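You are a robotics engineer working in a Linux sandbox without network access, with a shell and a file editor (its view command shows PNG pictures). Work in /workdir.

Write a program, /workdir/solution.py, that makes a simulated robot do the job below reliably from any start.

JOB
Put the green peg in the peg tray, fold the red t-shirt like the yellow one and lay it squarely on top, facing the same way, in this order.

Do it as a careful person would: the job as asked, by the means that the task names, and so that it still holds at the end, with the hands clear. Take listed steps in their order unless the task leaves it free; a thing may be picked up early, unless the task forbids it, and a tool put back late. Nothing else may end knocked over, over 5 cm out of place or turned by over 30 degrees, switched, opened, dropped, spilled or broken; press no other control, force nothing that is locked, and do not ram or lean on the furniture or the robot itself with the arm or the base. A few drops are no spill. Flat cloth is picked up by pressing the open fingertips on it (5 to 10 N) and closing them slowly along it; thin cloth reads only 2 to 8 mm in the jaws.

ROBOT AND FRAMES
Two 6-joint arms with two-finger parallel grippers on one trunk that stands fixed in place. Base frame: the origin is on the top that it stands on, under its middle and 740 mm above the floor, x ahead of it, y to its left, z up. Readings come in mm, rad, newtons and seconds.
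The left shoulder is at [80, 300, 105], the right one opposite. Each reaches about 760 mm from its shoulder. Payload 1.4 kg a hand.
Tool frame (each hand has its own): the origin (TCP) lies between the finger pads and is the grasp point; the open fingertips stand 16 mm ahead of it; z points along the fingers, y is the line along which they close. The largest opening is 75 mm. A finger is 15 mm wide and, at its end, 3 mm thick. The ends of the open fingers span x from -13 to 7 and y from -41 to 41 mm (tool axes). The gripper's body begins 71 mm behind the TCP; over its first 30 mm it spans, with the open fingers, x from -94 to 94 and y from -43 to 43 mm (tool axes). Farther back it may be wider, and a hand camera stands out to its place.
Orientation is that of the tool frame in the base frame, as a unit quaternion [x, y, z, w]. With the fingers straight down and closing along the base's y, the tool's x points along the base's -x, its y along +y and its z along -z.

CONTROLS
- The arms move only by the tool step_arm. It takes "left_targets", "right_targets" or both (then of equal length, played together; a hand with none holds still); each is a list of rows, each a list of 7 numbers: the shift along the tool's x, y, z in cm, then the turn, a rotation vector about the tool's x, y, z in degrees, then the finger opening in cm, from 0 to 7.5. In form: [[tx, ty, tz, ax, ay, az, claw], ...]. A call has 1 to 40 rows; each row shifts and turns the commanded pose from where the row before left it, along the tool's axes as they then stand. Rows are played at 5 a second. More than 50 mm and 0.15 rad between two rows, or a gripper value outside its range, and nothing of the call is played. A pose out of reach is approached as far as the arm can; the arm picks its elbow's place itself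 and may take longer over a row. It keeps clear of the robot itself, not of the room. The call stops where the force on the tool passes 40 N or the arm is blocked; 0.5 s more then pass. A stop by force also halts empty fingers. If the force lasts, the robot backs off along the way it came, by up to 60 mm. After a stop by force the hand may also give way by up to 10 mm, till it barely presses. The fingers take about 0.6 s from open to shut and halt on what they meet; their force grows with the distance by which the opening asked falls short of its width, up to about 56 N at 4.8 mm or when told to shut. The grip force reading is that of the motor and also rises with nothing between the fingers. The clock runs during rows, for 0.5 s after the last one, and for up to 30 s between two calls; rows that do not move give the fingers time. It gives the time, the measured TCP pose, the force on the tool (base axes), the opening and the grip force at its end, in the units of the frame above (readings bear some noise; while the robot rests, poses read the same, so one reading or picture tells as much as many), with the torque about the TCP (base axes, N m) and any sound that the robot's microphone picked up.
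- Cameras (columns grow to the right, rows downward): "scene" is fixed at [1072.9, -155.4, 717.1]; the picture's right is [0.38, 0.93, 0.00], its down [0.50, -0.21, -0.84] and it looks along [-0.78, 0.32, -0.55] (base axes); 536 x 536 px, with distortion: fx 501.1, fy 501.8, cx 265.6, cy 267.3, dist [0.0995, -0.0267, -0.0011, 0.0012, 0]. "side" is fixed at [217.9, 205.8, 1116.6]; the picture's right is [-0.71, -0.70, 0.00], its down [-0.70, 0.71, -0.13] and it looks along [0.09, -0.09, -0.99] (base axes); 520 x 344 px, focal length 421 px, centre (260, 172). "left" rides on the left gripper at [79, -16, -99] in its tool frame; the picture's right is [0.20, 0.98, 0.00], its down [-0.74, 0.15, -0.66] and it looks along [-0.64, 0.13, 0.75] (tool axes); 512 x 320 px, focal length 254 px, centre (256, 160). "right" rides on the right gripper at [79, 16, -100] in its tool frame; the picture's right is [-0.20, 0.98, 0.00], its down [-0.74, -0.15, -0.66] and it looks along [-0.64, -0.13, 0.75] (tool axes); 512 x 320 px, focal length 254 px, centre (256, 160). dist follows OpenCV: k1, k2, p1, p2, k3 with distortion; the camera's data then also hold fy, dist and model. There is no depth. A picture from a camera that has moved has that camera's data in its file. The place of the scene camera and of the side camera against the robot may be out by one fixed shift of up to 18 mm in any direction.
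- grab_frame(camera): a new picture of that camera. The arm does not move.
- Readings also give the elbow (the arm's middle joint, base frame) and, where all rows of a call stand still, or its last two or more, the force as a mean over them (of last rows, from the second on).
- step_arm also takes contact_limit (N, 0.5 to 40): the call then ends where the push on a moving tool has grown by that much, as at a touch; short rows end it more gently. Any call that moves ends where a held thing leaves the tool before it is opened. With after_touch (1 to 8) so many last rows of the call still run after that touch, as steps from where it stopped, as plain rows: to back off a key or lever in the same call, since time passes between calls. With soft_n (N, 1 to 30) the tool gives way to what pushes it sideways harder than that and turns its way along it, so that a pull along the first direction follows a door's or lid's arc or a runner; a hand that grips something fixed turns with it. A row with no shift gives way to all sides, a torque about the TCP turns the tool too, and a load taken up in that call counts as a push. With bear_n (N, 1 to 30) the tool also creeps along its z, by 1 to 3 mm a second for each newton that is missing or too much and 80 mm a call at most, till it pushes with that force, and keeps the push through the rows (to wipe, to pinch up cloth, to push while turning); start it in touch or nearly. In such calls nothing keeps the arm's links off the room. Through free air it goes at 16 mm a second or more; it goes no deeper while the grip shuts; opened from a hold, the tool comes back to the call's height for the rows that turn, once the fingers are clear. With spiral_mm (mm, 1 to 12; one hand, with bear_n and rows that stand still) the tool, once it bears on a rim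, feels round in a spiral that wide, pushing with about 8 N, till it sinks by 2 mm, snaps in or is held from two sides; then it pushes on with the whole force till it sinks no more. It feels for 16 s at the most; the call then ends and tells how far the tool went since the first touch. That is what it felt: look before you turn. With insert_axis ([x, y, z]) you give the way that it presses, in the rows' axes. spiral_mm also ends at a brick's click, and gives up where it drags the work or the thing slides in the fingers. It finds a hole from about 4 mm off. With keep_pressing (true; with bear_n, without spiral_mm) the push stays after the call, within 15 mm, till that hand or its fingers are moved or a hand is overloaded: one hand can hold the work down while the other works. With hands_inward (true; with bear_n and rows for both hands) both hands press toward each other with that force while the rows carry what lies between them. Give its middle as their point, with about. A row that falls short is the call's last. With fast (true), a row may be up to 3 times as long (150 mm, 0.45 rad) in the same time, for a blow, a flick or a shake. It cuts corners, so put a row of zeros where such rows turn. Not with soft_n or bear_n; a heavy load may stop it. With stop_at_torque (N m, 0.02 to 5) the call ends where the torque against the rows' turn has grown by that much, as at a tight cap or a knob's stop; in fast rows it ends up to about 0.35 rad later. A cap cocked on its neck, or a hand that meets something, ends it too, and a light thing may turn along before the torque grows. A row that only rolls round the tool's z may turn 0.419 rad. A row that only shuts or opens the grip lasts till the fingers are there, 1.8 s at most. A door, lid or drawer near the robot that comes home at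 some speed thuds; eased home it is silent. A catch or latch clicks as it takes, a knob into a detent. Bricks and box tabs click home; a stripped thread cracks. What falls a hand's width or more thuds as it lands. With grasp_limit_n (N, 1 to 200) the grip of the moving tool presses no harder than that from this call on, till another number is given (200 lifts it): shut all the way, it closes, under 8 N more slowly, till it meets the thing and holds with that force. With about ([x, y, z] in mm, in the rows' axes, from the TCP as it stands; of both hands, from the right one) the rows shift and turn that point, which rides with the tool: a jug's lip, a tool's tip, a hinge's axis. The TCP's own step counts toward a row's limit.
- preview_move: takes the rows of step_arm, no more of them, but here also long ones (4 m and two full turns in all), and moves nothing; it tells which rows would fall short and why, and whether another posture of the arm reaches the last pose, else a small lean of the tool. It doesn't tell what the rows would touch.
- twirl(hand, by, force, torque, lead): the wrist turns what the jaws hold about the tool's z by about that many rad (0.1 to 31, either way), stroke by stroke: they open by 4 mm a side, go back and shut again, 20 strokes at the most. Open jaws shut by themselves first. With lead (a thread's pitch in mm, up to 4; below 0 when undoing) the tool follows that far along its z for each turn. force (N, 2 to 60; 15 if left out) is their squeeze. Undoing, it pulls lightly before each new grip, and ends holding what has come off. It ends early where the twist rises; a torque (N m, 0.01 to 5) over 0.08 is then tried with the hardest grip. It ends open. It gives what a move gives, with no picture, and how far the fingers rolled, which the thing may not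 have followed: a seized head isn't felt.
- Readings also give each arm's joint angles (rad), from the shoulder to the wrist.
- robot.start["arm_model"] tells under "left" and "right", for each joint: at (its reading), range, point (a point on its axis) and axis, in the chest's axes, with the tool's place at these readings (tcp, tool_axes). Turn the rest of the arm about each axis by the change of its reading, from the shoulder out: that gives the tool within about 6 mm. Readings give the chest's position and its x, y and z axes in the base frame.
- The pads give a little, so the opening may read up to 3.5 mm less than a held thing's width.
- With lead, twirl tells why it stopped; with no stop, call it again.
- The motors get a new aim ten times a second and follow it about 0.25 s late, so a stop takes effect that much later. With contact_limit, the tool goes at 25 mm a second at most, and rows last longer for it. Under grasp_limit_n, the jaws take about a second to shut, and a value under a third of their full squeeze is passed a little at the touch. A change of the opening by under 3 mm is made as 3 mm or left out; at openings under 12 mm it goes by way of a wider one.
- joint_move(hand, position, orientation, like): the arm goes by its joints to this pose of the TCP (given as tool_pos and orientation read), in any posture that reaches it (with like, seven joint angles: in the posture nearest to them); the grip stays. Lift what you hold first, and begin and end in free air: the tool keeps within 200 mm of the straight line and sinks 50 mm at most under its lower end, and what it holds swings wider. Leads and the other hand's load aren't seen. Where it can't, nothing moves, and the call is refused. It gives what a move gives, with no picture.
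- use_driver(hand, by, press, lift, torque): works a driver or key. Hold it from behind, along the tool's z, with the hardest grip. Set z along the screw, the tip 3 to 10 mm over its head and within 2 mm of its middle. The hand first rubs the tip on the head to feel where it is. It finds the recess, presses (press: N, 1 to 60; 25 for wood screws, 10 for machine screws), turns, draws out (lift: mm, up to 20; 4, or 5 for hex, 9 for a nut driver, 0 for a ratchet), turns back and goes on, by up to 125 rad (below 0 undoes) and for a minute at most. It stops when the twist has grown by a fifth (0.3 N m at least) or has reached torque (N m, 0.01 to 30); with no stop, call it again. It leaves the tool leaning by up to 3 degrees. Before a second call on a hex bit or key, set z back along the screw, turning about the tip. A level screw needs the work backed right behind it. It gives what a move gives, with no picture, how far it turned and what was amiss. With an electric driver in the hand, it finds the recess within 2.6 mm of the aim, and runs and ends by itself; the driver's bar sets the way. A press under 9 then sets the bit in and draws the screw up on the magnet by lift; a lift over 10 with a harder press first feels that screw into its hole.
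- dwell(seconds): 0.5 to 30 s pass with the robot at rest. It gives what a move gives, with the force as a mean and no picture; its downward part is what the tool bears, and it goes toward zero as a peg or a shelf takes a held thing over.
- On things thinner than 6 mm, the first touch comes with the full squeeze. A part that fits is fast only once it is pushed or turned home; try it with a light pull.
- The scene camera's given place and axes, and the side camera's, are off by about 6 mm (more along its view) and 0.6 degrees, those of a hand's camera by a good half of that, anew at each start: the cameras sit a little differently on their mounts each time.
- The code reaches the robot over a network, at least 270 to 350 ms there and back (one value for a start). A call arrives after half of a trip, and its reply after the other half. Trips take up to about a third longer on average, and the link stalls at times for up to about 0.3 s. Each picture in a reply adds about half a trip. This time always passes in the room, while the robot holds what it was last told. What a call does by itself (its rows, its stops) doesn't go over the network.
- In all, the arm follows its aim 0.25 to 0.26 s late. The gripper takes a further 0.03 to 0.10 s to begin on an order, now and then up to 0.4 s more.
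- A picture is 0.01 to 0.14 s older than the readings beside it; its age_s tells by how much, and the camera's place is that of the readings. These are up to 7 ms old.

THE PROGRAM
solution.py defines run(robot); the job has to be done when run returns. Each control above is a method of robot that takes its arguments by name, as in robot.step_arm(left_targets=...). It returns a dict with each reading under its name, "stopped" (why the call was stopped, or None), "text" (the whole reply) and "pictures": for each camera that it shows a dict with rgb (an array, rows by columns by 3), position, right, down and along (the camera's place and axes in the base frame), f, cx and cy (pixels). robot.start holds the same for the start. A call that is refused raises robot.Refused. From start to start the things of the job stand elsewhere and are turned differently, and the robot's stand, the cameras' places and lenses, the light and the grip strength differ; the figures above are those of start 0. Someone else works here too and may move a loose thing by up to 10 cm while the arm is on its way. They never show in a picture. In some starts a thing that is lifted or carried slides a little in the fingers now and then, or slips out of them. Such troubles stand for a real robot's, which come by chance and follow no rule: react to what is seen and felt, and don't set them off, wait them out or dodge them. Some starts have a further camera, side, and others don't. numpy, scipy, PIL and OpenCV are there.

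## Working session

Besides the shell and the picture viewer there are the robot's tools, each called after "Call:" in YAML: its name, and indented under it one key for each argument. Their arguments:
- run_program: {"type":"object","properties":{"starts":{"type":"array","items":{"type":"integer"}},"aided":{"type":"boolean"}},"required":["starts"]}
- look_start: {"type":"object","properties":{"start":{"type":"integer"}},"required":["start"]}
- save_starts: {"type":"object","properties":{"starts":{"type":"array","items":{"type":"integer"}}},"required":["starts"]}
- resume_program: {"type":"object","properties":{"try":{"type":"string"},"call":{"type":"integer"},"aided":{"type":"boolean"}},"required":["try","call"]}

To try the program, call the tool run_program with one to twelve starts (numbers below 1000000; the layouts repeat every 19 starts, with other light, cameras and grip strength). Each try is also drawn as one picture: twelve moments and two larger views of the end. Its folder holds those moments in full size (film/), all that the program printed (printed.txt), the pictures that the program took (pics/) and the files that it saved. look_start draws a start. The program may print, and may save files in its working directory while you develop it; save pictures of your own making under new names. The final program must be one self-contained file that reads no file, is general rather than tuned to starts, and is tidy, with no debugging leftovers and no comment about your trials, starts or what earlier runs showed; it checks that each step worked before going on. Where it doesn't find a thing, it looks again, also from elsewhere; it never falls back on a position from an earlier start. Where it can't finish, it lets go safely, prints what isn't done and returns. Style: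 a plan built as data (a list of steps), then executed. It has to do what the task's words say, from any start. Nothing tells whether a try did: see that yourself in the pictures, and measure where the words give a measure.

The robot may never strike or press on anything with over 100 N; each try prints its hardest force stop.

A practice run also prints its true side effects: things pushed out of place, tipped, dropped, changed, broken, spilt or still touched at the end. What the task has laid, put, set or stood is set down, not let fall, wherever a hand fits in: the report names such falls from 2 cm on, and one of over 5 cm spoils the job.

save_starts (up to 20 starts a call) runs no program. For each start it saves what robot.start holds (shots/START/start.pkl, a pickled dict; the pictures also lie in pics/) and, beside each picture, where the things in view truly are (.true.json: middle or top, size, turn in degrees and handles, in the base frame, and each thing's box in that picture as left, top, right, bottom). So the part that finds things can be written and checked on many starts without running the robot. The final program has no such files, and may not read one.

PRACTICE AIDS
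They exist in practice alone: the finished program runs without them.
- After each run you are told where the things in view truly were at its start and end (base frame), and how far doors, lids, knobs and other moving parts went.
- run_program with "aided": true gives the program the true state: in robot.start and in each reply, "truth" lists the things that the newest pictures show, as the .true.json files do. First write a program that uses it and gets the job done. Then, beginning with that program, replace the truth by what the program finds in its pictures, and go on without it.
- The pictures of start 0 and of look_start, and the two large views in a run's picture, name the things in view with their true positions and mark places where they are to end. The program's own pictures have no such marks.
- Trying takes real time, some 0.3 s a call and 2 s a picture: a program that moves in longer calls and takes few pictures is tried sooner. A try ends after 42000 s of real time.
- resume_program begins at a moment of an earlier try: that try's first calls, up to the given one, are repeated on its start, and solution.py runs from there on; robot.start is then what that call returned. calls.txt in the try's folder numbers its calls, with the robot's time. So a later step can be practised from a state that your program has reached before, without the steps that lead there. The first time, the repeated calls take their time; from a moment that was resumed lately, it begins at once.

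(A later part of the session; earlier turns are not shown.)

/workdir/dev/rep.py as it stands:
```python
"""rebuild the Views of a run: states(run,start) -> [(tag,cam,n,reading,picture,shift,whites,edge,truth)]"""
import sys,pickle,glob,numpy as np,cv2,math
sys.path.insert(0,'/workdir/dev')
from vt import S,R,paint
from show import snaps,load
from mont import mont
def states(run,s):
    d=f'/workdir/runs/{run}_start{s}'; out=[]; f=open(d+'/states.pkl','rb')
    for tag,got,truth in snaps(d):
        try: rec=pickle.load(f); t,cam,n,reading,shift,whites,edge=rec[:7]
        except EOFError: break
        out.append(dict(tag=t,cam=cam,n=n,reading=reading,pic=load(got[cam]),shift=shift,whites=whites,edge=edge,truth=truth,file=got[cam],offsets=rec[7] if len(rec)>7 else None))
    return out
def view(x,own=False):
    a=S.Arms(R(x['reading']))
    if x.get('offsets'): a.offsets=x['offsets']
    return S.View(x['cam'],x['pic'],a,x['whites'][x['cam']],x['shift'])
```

Call:
run_program:
  starts: [247,248,250,251,252,253,254,255,256,258,263,271]
  aided: true

```text
start 247: the program ran to its end; ended at 254 s after 98 calls; force stops 0; side effects: none; picture: runs/026_start247/film.png
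truly, at the start (base frame, mm): green peg middle [252.0, -82.0, 8.0], turned 65.0 degrees; peg tray top [421.0, 533.0, 5.0], turned 42.0 degrees; red t-shirt middle [318.0, 105.0, 26.0], its own corners (two of the hem, then the upper outer ends) [[306.0, 119.0, 1.0], [310.0, 52.0, 1.0], [313.0, 10.0, 5.0], [293.0, 200.0, 1.0]], the middle of its top edge [266.0, 2.0, 1.0], 24% lying open; folded yellow t-shirt middle [606.0, 292.0, 31.0], turned 46.0 degrees; folded blue t-shirt middle [605.0, 289.0, 10.0], turned 43.0 degrees; peg tray middle [421.0, 533.0, 15.0], turned 42.0 degrees; blue peg middle [410.0, 552.0, 13.0], turned 45.0 degrees
truly, at the end (base frame, mm): green peg middle [443.0, 529.0, 13.0], turned -139.0 degrees; peg tray top [421.0, 533.0, 5.0], turned 42.0 degrees; red t-shirt middle [600.0, 291.0, 53.0], its own corners (two of the hem, then the upper outer ends) [[522.0, 330.0, 43.0], [540.0, 355.0, 44.0], [533.0, 285.0, 56.0], [609.0, 321.0, 43.0]], the middle of its top edge [517.0, 374.0, 41.0], 28% lying open; blue peg middle [410.0, 552.0, 13.0], turned 45.0 degrees; peg tray middle [421.0, 533.0, 15.0], turned 42.0 degrees
Done.

start 248: the program ran to its end; ended at 240 s after 97 calls; force stops 0; side effects: none; picture: runs/026_start248/film.png
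truly, at the start (base frame, mm): green peg middle [206.0, -194.0, 8.0], turned 13.0 degrees; peg tray top [354.0, 400.0, 5.0], turned 45.0 degrees; red t-shirt middle [334.0, 126.0, 26.0], its own corners (two of the hem, then the upper outer ends) [[331.0, 145.0, 1.0], [298.0, 87.0, 1.0], [278.0, 50.0, 5.0], [365.0, 220.0, 1.0]], the middle of its top edge [235.0, 68.0, 1.0], 24% lying open; peg tray middle [354.0, 400.0, 15.0], turned 45.0 degrees; blue peg middle [342.0, 420.0, 13.0], turned 48.0 degrees; folded yellow t-shirt middle [573.0, 264.0, 31.0], turned 41.0 degrees; folded blue t-shirt middle [575.0, 263.0, 10.0], turned 38.0 degrees
truly, at the end (base frame, mm): green peg middle [369.0, 384.0, 13.0], turned 43.0 degrees; peg tray top [355.0, 400.0, 5.0], turned 44.0 degrees; red t-shirt middle [575.0, 249.0, 54.0], its own corners (two of the hem, then the upper outer ends) [[521.0, 313.0, 43.0], [525.0, 324.0, 43.0], [520.0, 250.0, 53.0], [595.0, 282.0, 46.0]], the middle of its top edge [483.0, 315.0, 45.0], 26% lying open; blue peg middle [343.0, 419.0, 13.0], turned 48.0 degrees; peg tray middle [355.0, 400.0, 15.0], turned 44.0 degrees
Done.

start 250: the program ran to its end; ended at 244 s after 99 calls; force stops 0; side effects: none; picture: runs/026_start250/film.png
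truly, at the start (base frame, mm): green peg middle [315.0, -24.0, 8.0], turned 12.0 degrees; peg tray top [390.0, 568.0, 5.0], turned 9.0 degrees; red t-shirt middle [294.0, 173.0, 26.0], its own corners (two of the hem, then the upper outer ends) [[281.0, 187.0, 1.0], [284.0, 121.0, 1.0], [287.0, 78.0, 5.0], [270.0, 269.0, 1.0]], the middle of its top edge [241.0, 71.0, 1.0], 24% lying open; peg tray middle [390.0, 568.0, 15.0], turned 9.0 degrees; folded yellow t-shirt middle [660.0, 421.0, 31.0], turned 41.0 degrees; folded blue t-shirt middle [661.0, 420.0, 10.0], turned 39.0 degrees; blue peg middle [391.0, 590.0, 13.0], turned 12.0 degrees
truly, at the end (base frame, mm): green peg middle [389.0, 543.0, 13.0], turned 10.0 degrees; peg tray top [389.0, 565.0, 5.0], turned 9.0 degrees; red t-shirt middle [641.0, 410.0, 53.0], its own corners (two of the hem, then the upper outer ends) [[567.0, 433.0, 43.0], [569.0, 486.0, 43.0], [586.0, 396.0, 53.0], [639.0, 451.0, 43.0]], the middle of its top edge [549.0, 480.0, 43.0], 29% lying open; blue peg middle [391.0, 588.0, 13.0], turned 12.0 degrees; peg tray middle [389.0, 565.0, 15.0], turned 9.0 degrees
Done.

start 251: the program ran to its end; ended at 236 s after 94 calls; force stops 0; side effects: none; picture: runs/026_start251/film.png
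truly, at the start (base frame, mm): green peg middle [235.0, -58.0, 8.0], turned 9.0 degrees; peg tray top [349.0, 503.0, 5.0], turned 50.0 degrees; red t-shirt middle [322.0, 81.0, 26.0], its own corners (two of the hem, then the upper outer ends) [[316.0, 99.0, 1.0], [296.0, 35.0, 1.0], [283.0, -5.0, 5.0], [333.0, 179.0, 1.0]], the middle of its top edge [237.0, 4.0, 1.0], 24% lying open; peg tray middle [349.0, 503.0, 15.0], turned 50.0 degrees; folded yellow t-shirt middle [615.0, 364.0, 31.0], turned 46.0 degrees; folded blue t-shirt middle [614.0, 361.0, 10.0], turned 43.0 degrees; blue peg middle [336.0, 521.0, 13.0], turned 53.0 degrees
truly, at the end (base frame, mm): green peg middle [365.0, 490.0, 13.0], turned 51.0 degrees; peg tray top [351.0, 502.0, 5.0], turned 50.0 degrees; red t-shirt middle [618.0, 353.0, 53.0], its own corners (two of the hem, then the upper outer ends) [[559.0, 394.0, 43.0], [551.0, 434.0, 43.0], [570.0, 323.0, 52.0], [617.0, 395.0, 43.0]], the middle of its top edge [538.0, 440.0, 56.0], 28% lying open; blue peg middle [337.0, 520.0, 13.0], turned 53.0 degrees; peg tray middle [351.0, 502.0, 15.0], turned 50.0 degrees
Done.

start 252: the program ran to its end; ended at 238 s after 95 calls; force stops 0; side effects: none; picture: runs/026_start252/film.png
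truly, at the start (base frame, mm): green peg middle [181.0, -95.0, 8.0], turned 174.0 degrees; peg tray top [321.0, 423.0, 5.0], turned 76.0 degrees; red t-shirt middle [230.0, 71.0, 26.0], its own corners (two of the hem, then the upper outer ends) [[219.0, 87.0, 1.0], [213.0, 20.0, 1.0], [210.0, -22.0, 5.0], [219.0, 169.0, 1.0]], the middle of its top edge [163.0, -23.0, 1.0], 24% lying open; folded yellow t-shirt middle [541.0, 309.0, 31.0], turned 52.0 degrees; folded blue t-shirt middle [536.0, 304.0, 10.0], turned 50.0 degrees; peg tray middle [321.0, 423.0, 15.0], turned 76.0 degrees; blue peg middle [301.0, 433.0, 13.0], turned 79.0 degrees
truly, at the end (base frame, mm): green peg middle [333.0, 425.0, 13.0], turned -102.0 degrees; peg tray top [321.0, 423.0, 5.0], turned 76.0 degrees; red t-shirt middle [545.0, 306.0, 54.0], its own corners (two of the hem, then the upper outer ends) [[465.0, 353.0, 43.0], [467.0, 385.0, 43.0], [490.0, 296.0, 58.0], [562.0, 327.0, 43.0]], the middle of its top edge [465.0, 371.0, 59.0], 28% lying open; blue peg middle [301.0, 433.0, 13.0], turned 79.0 degrees; peg tray middle [321.0, 423.0, 15.0], turned 76.0 degrees
Done.

start 253: the program ran to its end; ended at 249 s after 99 calls; force stops 0; side effects: none; picture: runs/026_start253/film.png
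truly, at the start (base frame, mm): green peg middle [191.0, -144.0, 8.0], turned 41.0 degrees; peg tray top [422.0, 605.0, 5.0], turned 17.0 degrees; red t-shirt middle [394.0, 234.0, 26.0], its own corners (two of the hem, then the upper outer ends) [[389.0, 253.0, 1.0], [361.0, 192.0, 1.0], [344.0, 153.0, 5.0], [416.0, 331.0, 1.0]], the middle of its top edge [300.0, 168.0, 1.0], 24% lying open; folded yellow t-shirt middle [658.0, 424.0, 31.0], turned 53.0 degrees; folded blue t-shirt middle [652.0, 419.0, 10.0], turned 50.0 degrees; peg tray middle [422.0, 605.0, 15.0], turned 17.0 degrees; blue peg middle [420.0, 627.0, 13.0], turned 20.0 degrees
truly, at the end (base frame, mm): green peg middle [431.0, 597.0, 13.0], turned -163.0 degrees; peg tray top [422.0, 605.0, 5.0], turned 17.0 degrees; red t-shirt middle [665.0, 410.0, 53.0], its own corners (two of the hem, then the upper outer ends) [[587.0, 424.0, 43.0], [588.0, 472.0, 43.0], [593.0, 380.0, 53.0], [663.0, 428.0, 51.0]], the middle of its top edge [574.0, 483.0, 43.0], 29% lying open; blue peg middle [420.0, 627.0, 13.0], turned 20.0 degrees; peg tray middle [422.0, 605.0, 15.0], turned 17.0 degrees
Done.

start 254: the program ran to its end; ended at 253 s after 99 calls; force stops 0; side effects: none; picture: runs/026_start254/film.png
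truly, at the start (base frame, mm): green peg middle [225.0, 153.0, 8.0], turned -87.0 degrees; peg tray top [386.0, 538.0, 5.0], turned 30.0 degrees; red t-shirt middle [406.0, 141.0, 26.0], its own corners (two of the hem, then the upper outer ends) [[400.0, 159.0, 1.0], [377.0, 96.0, 1.0], [363.0, 56.0, 5.0], [420.0, 239.0, 1.0]], the middle of its top edge [317.0, 67.0, 1.0], 24% lying open; peg tray middle [386.0, 538.0, 15.0], turned 30.0 degrees; blue peg middle [379.0, 560.0, 13.0], turned 33.0 degrees; folded yellow t-shirt middle [691.0, 381.0, 31.0], turned 52.0 degrees; folded blue t-shirt middle [685.0, 376.0, 10.0], turned 50.0 degrees
truly, at the end (base frame, mm): green peg middle [395.0, 525.0, 13.0], turned 27.0 degrees; peg tray top [386.0, 538.0, 5.0], turned 30.0 degrees; red t-shirt middle [687.0, 363.0, 54.0], its own corners (two of the hem, then the upper outer ends) [[628.0, 426.0, 44.0], [656.0, 446.0, 43.0], [677.0, 339.0, 53.0], [662.0, 438.0, 43.0]], the middle of its top edge [603.0, 437.0, 46.0], 27% lying open; blue peg middle [379.0, 560.0, 13.0], turned 33.0 degrees; peg tray middle [386.0, 538.0, 15.0], turned 30.0 degrees
Done.

start 255: the program ran to its end; ended at 249 s after 100 calls; force stops 0; side effects: none; picture: runs/026_start255/film.png
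truly, at the start (base frame, mm): green peg middle [117.0, 15.0, 8.0], turned 165.0 degrees; peg tray top [410.0, 508.0, 5.0], turned 29.0 degrees; red t-shirt middle [405.0, 144.0, 26.0], its own corners (two of the hem, then the upper outer ends) [[401.0, 162.0, 1.0], [372.0, 102.0, 1.0], [355.0, 63.0, 5.0], [429.0, 240.0, 1.0]], the middle of its top edge [310.0, 79.0, 1.0], 24% lying open; peg tray middle [410.0, 508.0, 15.0], turned 29.0 degrees; blue peg middle [404.0, 530.0, 13.0], turned 32.0 degrees; folded yellow t-shirt middle [672.0, 448.0, 31.0], turned 46.0 degrees; folded blue t-shirt middle [671.0, 445.0, 10.0], turned 43.0 degrees
truly, at the end (base frame, mm): green peg middle [424.0, 499.0, 13.0], turned -151.0 degrees; peg tray top [410.0, 508.0, 5.0], turned 29.0 degrees; red t-shirt middle [676.0, 445.0, 53.0], its own corners (two of the hem, then the upper outer ends) [[611.0, 501.0, 43.0], [624.0, 552.0, 48.0], [654.0, 441.0, 51.0], [667.0, 513.0, 43.0]], the middle of its top edge [577.0, 491.0, 46.0], 27% lying open; blue peg middle [404.0, 530.0, 13.0], turned 32.0 degrees; peg tray middle [410.0, 508.0, 15.0], turned 29.0 degrees
Done.

start 256: the program ran to its end; ended at 248 s after 98 calls; force stops 0; side effects: none; picture: runs/026_start256/film.png
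truly, at the start (base frame, mm): green peg middle [317.0, -69.0, 8.0], turned -4.0 degrees; peg tray top [485.0, 485.0, 5.0], turned 32.0 degrees; red t-shirt middle [353.0, 203.0, 26.0], its own corners (two of the hem, then the upper outer ends) [[342.0, 218.0, 1.0], [336.0, 152.0, 1.0], [334.0, 110.0, 5.0], [341.0, 301.0, 1.0]], the middle of its top edge [287.0, 109.0, 1.0], 24% lying open; peg tray middle [485.0, 485.0, 15.0], turned 32.0 degrees; blue peg middle [477.0, 506.0, 13.0], turned 35.0 degrees; folded yellow t-shirt middle [676.0, 366.0, 31.0], turned 45.0 degrees; folded blue t-shirt middle [675.0, 363.0, 10.0], turned 43.0 degrees
truly, at the end (base frame, mm): green peg middle [493.0, 475.0, 13.0], turned 32.0 degrees; peg tray top [485.0, 485.0, 5.0], turned 32.0 degrees; red t-shirt middle [681.0, 357.0, 53.0], its own corners (two of the hem, then the upper outer ends) [[587.0, 392.0, 43.0], [613.0, 429.0, 43.0], [621.0, 335.0, 51.0], [682.0, 398.0, 43.0]], the middle of its top edge [591.0, 425.0, 44.0], 28% lying open; blue peg middle [477.0, 506.0, 13.0], turned 35.0 degrees; peg tray middle [485.0, 485.0, 15.0], turned 32.0 degrees
Done.

start 258: the program ran to its end; ended at 251 s after 98 calls; force stops 0; side effects: none; picture: runs/026_start258/film.png
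truly, at the start (base frame, mm): green peg middle [171.0, 18.0, 8.0], turned -142.0 degrees; peg tray top [388.0, 495.0, 5.0], turned 28.0 degrees; red t-shirt middle [348.0, 209.0, 26.0], its own corners (two of the hem, then the upper outer ends) [[343.0, 227.0, 1.0], [314.0, 167.0, 1.0], [296.0, 129.0, 5.0], [373.0, 304.0, 1.0]], the middle of its top edge [252.0, 145.0, 1.0], 24% lying open; peg tray middle [388.0, 495.0, 15.0], turned 28.0 degrees; blue peg middle [382.0, 516.0, 13.0], turned 31.0 degrees; folded yellow t-shirt middle [666.0, 438.0, 31.0], turned 51.0 degrees; folded blue t-shirt middle [661.0, 433.0, 10.0], turned 49.0 degrees
truly, at the end (base frame, mm): green peg middle [390.0, 487.0, 13.0], turned 28.0 degrees; peg tray top [388.0, 495.0, 5.0], turned 28.0 degrees; red t-shirt middle [671.0, 421.0, 53.0], its own corners (two of the hem, then the upper outer ends) [[590.0, 441.0, 43.0], [603.0, 482.0, 43.0], [611.0, 409.0, 53.0], [665.0, 449.0, 43.0]], the middle of its top edge [570.0, 480.0, 43.0], 29% lying open; blue peg middle [382.0, 516.0, 13.0], turned 31.0 degrees; peg tray middle [388.0, 495.0, 15.0], turned 28.0 degrees
Done.

start 263: the program ran to its end; ended at 242 s after 95 calls; force stops 0; side effects: none; picture: runs/026_start263/film.png
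truly, at the start (base frame, mm): green peg middle [233.0, -151.0, 8.0], turned -134.0 degrees; peg tray top [401.0, 396.0, 5.0], turned 48.0 degrees; red t-shirt middle [354.0, 79.0, 26.0], its own corners (two of the hem, then the upper outer ends) [[345.0, 96.0, 1.0], [333.0, 30.0, 1.0], [326.0, -12.0, 5.0], [353.0, 178.0, 1.0]], the middle of its top edge [279.0, -8.0, 1.0], 24% lying open; peg tray middle [401.0, 396.0, 15.0], turned 48.0 degrees; blue peg middle [388.0, 415.0, 13.0], turned 51.0 degrees; folded yellow t-shirt middle [578.0, 270.0, 31.0], turned 44.0 degrees; folded blue t-shirt middle [578.0, 267.0, 10.0], turned 42.0 degrees
truly, at the end (base frame, mm): green peg middle [415.0, 384.0, 13.0], turned 51.0 degrees; peg tray top [401.0, 396.0, 5.0], turned 48.0 degrees; red t-shirt middle [580.0, 259.0, 52.0], its own corners (two of the hem, then the upper outer ends) [[506.0, 313.0, 43.0], [535.0, 343.0, 43.0], [533.0, 250.0, 52.0], [590.0, 312.0, 47.0]], the middle of its top edge [502.0, 341.0, 43.0], 29% lying open; blue peg middle [388.0, 415.0, 13.0], turned 51.0 degrees; peg tray middle [401.0, 396.0, 15.0], turned 48.0 degrees
Done.

start 271: the program ran to its end; ended at 243 s after 99 calls; force stops 0; side effects: wj pile was pushed out of place; picture: runs/026_start271/film.png
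truly, at the start (base frame, mm): green peg middle [181.0, -95.0, 8.0], turned 174.0 degrees; peg tray top [321.0, 423.0, 5.0], turned 76.0 degrees; red t-shirt middle [230.0, 71.0, 26.0], its own corners (two of the hem, then the upper outer ends) [[219.0, 87.0, 1.0], [213.0, 20.0, 1.0], [210.0, -22.0, 5.0], [219.0, 169.0, 1.0]], the middle of its top edge [163.0, -23.0, 1.0], 24% lying open; folded yellow t-shirt middle [541.0, 309.0, 31.0], turned 52.0 degrees; folded blue t-shirt middle [536.0, 304.0, 10.0], turned 50.0 degrees; peg tray middle [321.0, 423.0, 15.0], turned 76.0 degrees; blue peg middle [301.0, 433.0, 13.0], turned 79.0 degrees
truly, at the end (base frame, mm): green peg middle [343.0, 415.0, 13.0], turned -103.0 degrees; peg tray top [325.0, 423.0, 5.0], turned 75.0 degrees; red t-shirt middle [542.0, 306.0, 50.0], its own corners (two of the hem, then the upper outer ends) [[449.0, 314.0, 43.0], [500.0, 392.0, 44.0], [477.0, 315.0, 45.0], [506.0, 305.0, 45.0]], the middle of its top edge [471.0, 406.0, 42.0], 33% lying open; blue peg middle [304.0, 433.0, 13.0], turned 79.0 degrees; peg tray middle [325.0, 423.0, 15.0], turned 75.0 degrees
Done.
```

```bash
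cd /workdir; python3 dev/fin.py 026; python3 dev/linetab.py 026; python3 dev/cfg.py 026; wc -l src/*.py
```

```text
 247 LL LR UR UL ( -88 -100) ( +87  -98) ( +94 +111) ( -78 +106) neck (  +8 +118 z40) mid ( +1  +2) top 76 yaw 86
 248 LL LR UR UL ( -82 -125) ( +88 -101) ( +73  +96) ( -87  +90) neck ( -18  +98 z45) mid ( -1 -14) top 76 yaw 88
 250 LL LR UR UL ( -99 -113) ( +73 -108) ( +91  +96) ( -95  +93) neck (  +9 +108 z43) mid ( -7  -6) top 76 yaw 86
 251 LL LR UR UL ( -89 -109) ( +99 -101) ( +94  +99) ( -81  +93) neck ( +23 +107 z58) mid ( +5  -8) top 73 yaw 86
 252 LL LR UR UL ( -69 -110) (+103  -92) ( +75 +118) ( -79 +103) neck (  -2  +97 z59) mid ( +7  -6) top 79 yaw 89
 253 LL LR UR UL ( -86 -126) ( +83 -115) ( +91 +104) ( -89  +72) neck ( +17  +98 z43) mid ( +0 -16) top 78 yaw 92
 254 LL LR UR UL ( -97  -96) ( +84 -114) ( +76  +94) ( -89 +111) neck (  +1 +106 z46) mid ( -6  -5) top 80 yaw 97
 255 LL LR UR UL ( -82 -127) ( +88 -126) ( +85  +76) ( -88  +82) neck (  +2  +86 z46) mid ( +4 -22) top 83 yaw 87
 256 LL LR UR UL ( -80 -109) ( +81 -105) ( +89 +101) ( -81 +102) neck (  +5 +106 z43) mid ( +2  -6) top 81 yaw 89
 258 LL LR UR UL ( -97 -113) ( +78 -112) ( +93  +96) ( -97  +87) neck (  -1 +102 z43) mid ( -6 -14) top 80 yaw 87
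 263 LL LR UR UL ( -96 -107) ( +77 -114) ( +92  +89) ( -88 +101) neck (  +8 +104 z43) mid ( -5  -8) top 71 yaw 92
 271 LL LR UR UL (-105 -107) ( +98 -108) (+103 +108) ( -99  +88) neck ( +24 +114 z36) mid ( +2  -6) top 70 yaw 88
026  247 L0  edge -381 neck-edge 160 true -226 clar 0.34 0.34 up   0 line  87 pinch-edge R 73 L 73 miss v L -1 R 11 | neck to fold1  83 fold2  91 edges  -83  91
026  248 L1  edge -385 neck-edge 131 true -250 clar 0.59 0.59 up  -1 line  87 pinch-edge R 48 L 45 miss v L -1 R  4 | neck to fold1  99 fold2  66 edges  -85  80
026  250 L3  edge -341 neck-edge 110 true -222 clar 0.43 0.62 up   1 line  76 pinch-edge R 30 L 33 miss v L  4 R 16 | neck to fold1  74 fold2 106 edges  -97  82
026  251 L4  edge -325 neck-edge 106 true -224 clar 0.65 0.68 up  -1 line  77 pinch-edge R 32 L 30 miss v L  4 R  7 | neck to fold1  74 fold2 108 edges  -85  97
026  252 L5  edge -337 neck-edge 111 true -217 clar 0.68 0.58 up  -2 line  83 pinch-edge R 34 L 30 miss v L  3 R  6 | neck to fold1  91 fold2  71 edges  -74  89
026  271 L5  edge -335 neck-edge 100 true -233 clar 0.58 0.68 up  -1 line  73 pinch-edge R 31 L 28 miss v L -3 R 15 | neck to fold1  76 fold2 126 edges -102 100
026  253 L6  edge -333 neck-edge 104 true -228 clar 0.22 0.60 up  -1 line  75 pinch-edge R 32 L 30 miss v L  5 R  5 | neck to fold1  70 fold2 105 edges  -88  87
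026  254 L7  edge -391 neck-edge 133 true -250 clar 0.48 0.45 up   1 line  87 pinch-edge R 41 L 44 miss v L 13 R 17 | neck to fold1  79 fold2  94 edges  -93  80
026  255 L8  edge -329 neck-edge 123 true -212 clar 0.40 0.29 up   1 line  87 pinch-edge R 31 L 34 miss v L -8 R  4 | neck to fold1  84 fold2  87 edges  -85  86
026  256 L9  edge -365 neck-edge 108 true -270 clar 0.52 0.52 up  -3 line  82 pinch-edge R 38 L 30 miss v L-10 R  4 | neck to fold1  80 fold2  86 edges  -81  85
026  258 L11 edge -331 neck-edge 113 true -221 clar 0.34 0.36 up  -4 line  87 pinch-edge R 41 L 31 miss v L -4 R  5 | neck to fold1  87 fold2  96 edges  -97  86
026  263 L16 edge -381 neck-edge 138 true -246 clar 0.56 0.39 up   0 line  87 pinch-edge R 51 L 51 miss v L  4 R 17 | neck to fold1  76 fold2 100 edges  -92  84
B -390.0 026  254 L7  pinch R [ 29.  13. -22.]   L [ 74. -23.  81.]   end R [  21.   29. -106.] L [43. -3. 16.]      worst corner  17 top 80
B -380.0 026  247 L0  pinch R [ 27.   7. -13.]   L [ 81. -27.  96.]   end R [ 29.  27. -99.]   L [ 49. -12.  37.]   worst corner  17 top 76
B -380.0 026  248 L1  pinch R [ 35.  10. -17.]   L [ 79. -27.  84.]   end R [ 36.  22. -95.]   L [ 47. -10.  25.]   worst corner  19 top 76
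B -380.0 026  263 L16 pinch R [ 21.  10. -11.]   L [ 80. -27.  91.]   end R [ 19.  29. -95.]   L [46. -9. 27.]      worst corner  10 top 71
B -360.0 026  256 L9  pinch R [ 28.   8. -16.]   L [ 75. -25.  87.]   end R [ 27.  24. -98.]   L [40. -8. 23.]      worst corner   8 top 81
B -340.0 026  250 L3  pinch R [ 30.   9. -14.]   L [ 81. -24.  95.]   end R [ 33.  22. -89.]   L [ 50. -11.  44.]   worst corner  13 top 76
B -340.0 026  252 L5  pinch R [ 33.   8. -12.]   L [ 81. -23.  89.]   end R [ 35.  24. -96.]   L [ 49. -11.  31.]   worst corner  24 top 79
B -340.0 026  271 L5  pinch R [ 34.   8. -13.]   L [ 81. -24.  88.]   end R [ 29.  23. -92.]   L [ 53. -13.  37.]   worst corner  19 top 70
B -330.0 026  253 L6  pinch R [ 33.   8. -10.]   L [ 80. -23.  96.]   end R [ 33.  25. -95.]   L [47. -8. 32.]      worst corner  22 top 78
B -330.0 026  255 L8  pinch R [ 26.  10. -10.]   L [ 77. -27.  95.]   end R [ 28.  24. -86.]   L [ 46. -13.  41.]   worst corner  21 top 83
B -330.0 026  258 L11 pinch R [31.  2. -1.]      L [ 81. -22. 100.]   end R [ 31.  22. -90.]   L [ 47. -10.  39.]   worst corner  11 top 80
B -320.0 026  251 L4  pinch R [28.  4. -9.]      L [ 76. -24.  96.]   end R [ 27.  20. -90.]   L [ 45. -10.  41.]   worst corner  13 top 73
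  209 src/1_kin.py
  190 src/2_arms.py
  248 src/3_see.py
  239 src/4_work.py
  395 src/5_job.py
   90 src/dbg.py
 1371 total
```

```bash
cd /workdir; grep "wrist\|SETB\|SLAB\|there" runs/026_*/log.txt | cut -c1-220
```

```text
runs/026_start247/log.txt:   wrist left [-0.2  1.5 -1.7]
runs/026_start247/log.txt:   wrist right [0.9 0.2 3.8]
runs/026_start247/log.txt:   SLAB [('yellow', [410, -221, 31], 88.0), ('blue', [410, -223, 10], 86.0)]
runs/026_start247/log.txt:   there {'left': array([-4. ,  8. , -1.6]), 'right': array([-6. ,  4. ,  0.9])}
runs/026_start247/log.txt:   SLAB [('yellow', [628, -221, 31], 93.0), ('blue', [626, -221, 10], 90.0)]
runs/026_start248/log.txt:   wrist left [-0.3  0.8  0.1]
runs/026_start248/log.txt:   wrist right [-2.9  0.6  0.6]
runs/026_start248/log.txt:   SLAB [('yellow', [405, -221, 31], 90.0), ('blue', [404, -223, 10], 87.0)]
runs/026_start248/log.txt:   there {'left': array([-6. ,  4. , -1.3]), 'right': array([  6. , -12. ,   0.4])}
runs/026_start248/log.txt:   SLAB [('yellow', [583, -216, 31], 91.0), ('blue', [581, -217, 10], 88.0)]
runs/026_start250/log.txt:   wrist left [-1.3 -0.6 -1.1]
runs/026_start250/log.txt:   wrist right [-1.4 -0.   0.7]
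runs/026_start250/log.txt:   SLAB [('yellow', [420, -177, 31], 88.0), ('blue', [420, -178, 10], 85.0)]
runs/026_start250/log.txt:   there {'left': array([-2. ,  6. , -2.2]), 'right': array([  4. , -12. ,   1.9])}
runs/026_start250/log.txt:   SLAB [('yellow', [748, -156, 31], 105.0), ('blue', [741, -156, 10], 103.0)]
runs/026_start251/log.txt:   wrist left [ 3.5 -0.1  1.7]
runs/026_start251/log.txt:   wrist right [-0.7  2.1  0.9]
runs/026_start251/log.txt:   SLAB [('yellow', [435, -177, 31], 88.0), ('blue', [435, -179, 10], 86.0)]
runs/026_start251/log.txt:   there {'left': array([-4. ,  4. ,  0.8]), 'right': array([ 12. , -14. ,   2.1])}
runs/026_start251/log.txt:   SLAB [('yellow', [681, -180, 31], 97.0), ('blue', [676, -180, 10], 94.0)]
runs/026_start252/log.txt:   wrist left [-2.8  1.8  3.4]
runs/026_start252/log.txt:   wrist right [-3.2 -0.3  2.1]
runs/026_start252/log.txt:   SLAB [('yellow', [394, -177, 31], 91.0), ('blue', [392, -178, 10], 88.0)]
runs/026_start252/log.txt:   there {'left': array([-6. ,  0. , -2.7]), 'right': array([  4. , -12. ,   2.6])}
runs/026_start252/log.txt:   SLAB [('yellow', [595, -165, 31], 92.0), ('blue', [592, -165, 10], 89.0)]
runs/026_start253/log.txt:   wrist left [ 0.2 -0.9 -0.1]
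runs/026_start253/log.txt:   wrist right [-3.2 -0.6 -0.8]
runs/026_start253/log.txt:   SLAB [('yellow', [413, -187, 31], 94.0), ('blue', [409, -186, 10], 91.0)]
runs/026_start253/log.txt:   there {'left': array([ 0. , -4. , -2.3]), 'right': array([  8. , -20. ,  -0.6])}
runs/026_start253/log.txt:   SLAB [('yellow', [754, -165, 31], 105.0), ('blue', [747, -165, 10], 102.0)]
runs/026_start254/log.txt:   wrist left [-0.1 -4.4  0.5]
runs/026_start254/log.txt:   wrist right [ 3.2 -1.8  3.9]
runs/026_start254/log.txt:   SLAB [('yellow', [430, -235, 31], 97.0), ('blue', [424, -235, 10], 94.0)]
runs/026_start254/log.txt:   there {'left': array([-10. ,   0. ,  -1.9]), 'right': array([-8. , -2. ,  3.3])}
runs/026_start254/log.txt:   SLAB [('yellow', [749, -224, 31], 99.0), ('blue', [742, -224, 10], 96.0)]
runs/026_start255/log.txt:   wrist left [1.1 1.3 0.7]
runs/026_start255/log.txt:   wrist right [ 1.5 -0.8 -2.4]
runs/026_start255/log.txt:   SLAB [('yellow', [419, -178, 31], 88.0), ('blue', [419, -180, 10], 85.0)]
runs/026_start255/log.txt:   there {'left': array([-4.,  6., -1.]), 'right': array([ -2. , -14. ,   1.6])}
runs/026_start255/log.txt:   SLAB [('yellow', [783, -142, 31], 109.0), ('blue', [777, -144, 10], 106.0)]
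runs/026_start256/log.txt:   wrist left [ 5.3 -0.6  1.7]
runs/026_start256/log.txt:   wrist right [1.3 0.4 2.1]
runs/026_start256/log.txt:   SLAB [('yellow', [426, -230, 31], 91.0), ('blue', [424, -232, 10], 88.0)]
runs/026_start256/log.txt:   there {'left': array([-6. ,  8. ,  1.7]), 'right': array([  4. , -20. ,   1.6])}
runs/026_start256/log.txt:   SLAB [('yellow', [732, -223, 31], 101.0), ('blue', [725, -223, 10], 97.0)]
runs/026_start258/log.txt:   wrist left [ 1.3 -0.7 -0.3]
runs/026_start258/log.txt:   wrist right [-1.8  1.  -1.6]
runs/026_start258/log.txt:   SLAB [('yellow', [429, -185, 31], 89.0), ('blue', [428, -187, 10], 87.0)]
runs/026_start258/log.txt:   there {'left': array([ 6. ,  0. , -1.2]), 'right': array([  2. , -16. ,  -1.3])}
runs/026_start258/log.txt:   SLAB [('yellow', [774, -161, 31], 108.0), ('blue', [768, -163, 10], 105.0)]
runs/026_start263/log.txt:   wrist left [ 1.  -0.5  0.7]
runs/026_start263/log.txt:   wrist right [ 5.4  0.  -2.1]
runs/026_start263/log.txt:   SLAB [('yellow', [429, -231, 31], 92.0), ('blue', [426, -232, 10], 89.0)]
runs/026_start263/log.txt:   there {'left': array([ 0. ,  8. , -1.9]), 'right': array([-10. ,   4. ,   2.1])}
runs/026_start263/log.txt:   SLAB [('yellow', [598, -218, 31], 94.0), ('blue', [594, -218, 10], 91.0)]
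runs/026_start271/log.txt:   wrist left [-3.2  1.7  4.3]
runs/026_start271/log.txt:   wrist right [-2.9 -0.4  2.2]
runs/026_start271/log.txt:   SLAB [('yellow', [418, -173, 21], 90.0), ('blue', [589, -165, 10], 94.0)]
runs/026_start271/log.txt:   there {'left': array([ 0. , 18. , -4.7]), 'right': array([ -2. , -16. ,  -2.6])}
runs/026_start271/log.txt:   SLAB [('yellow', [590, -163, 31], 91.0), ('blue', [658, -165, 10], 91.0)]
```

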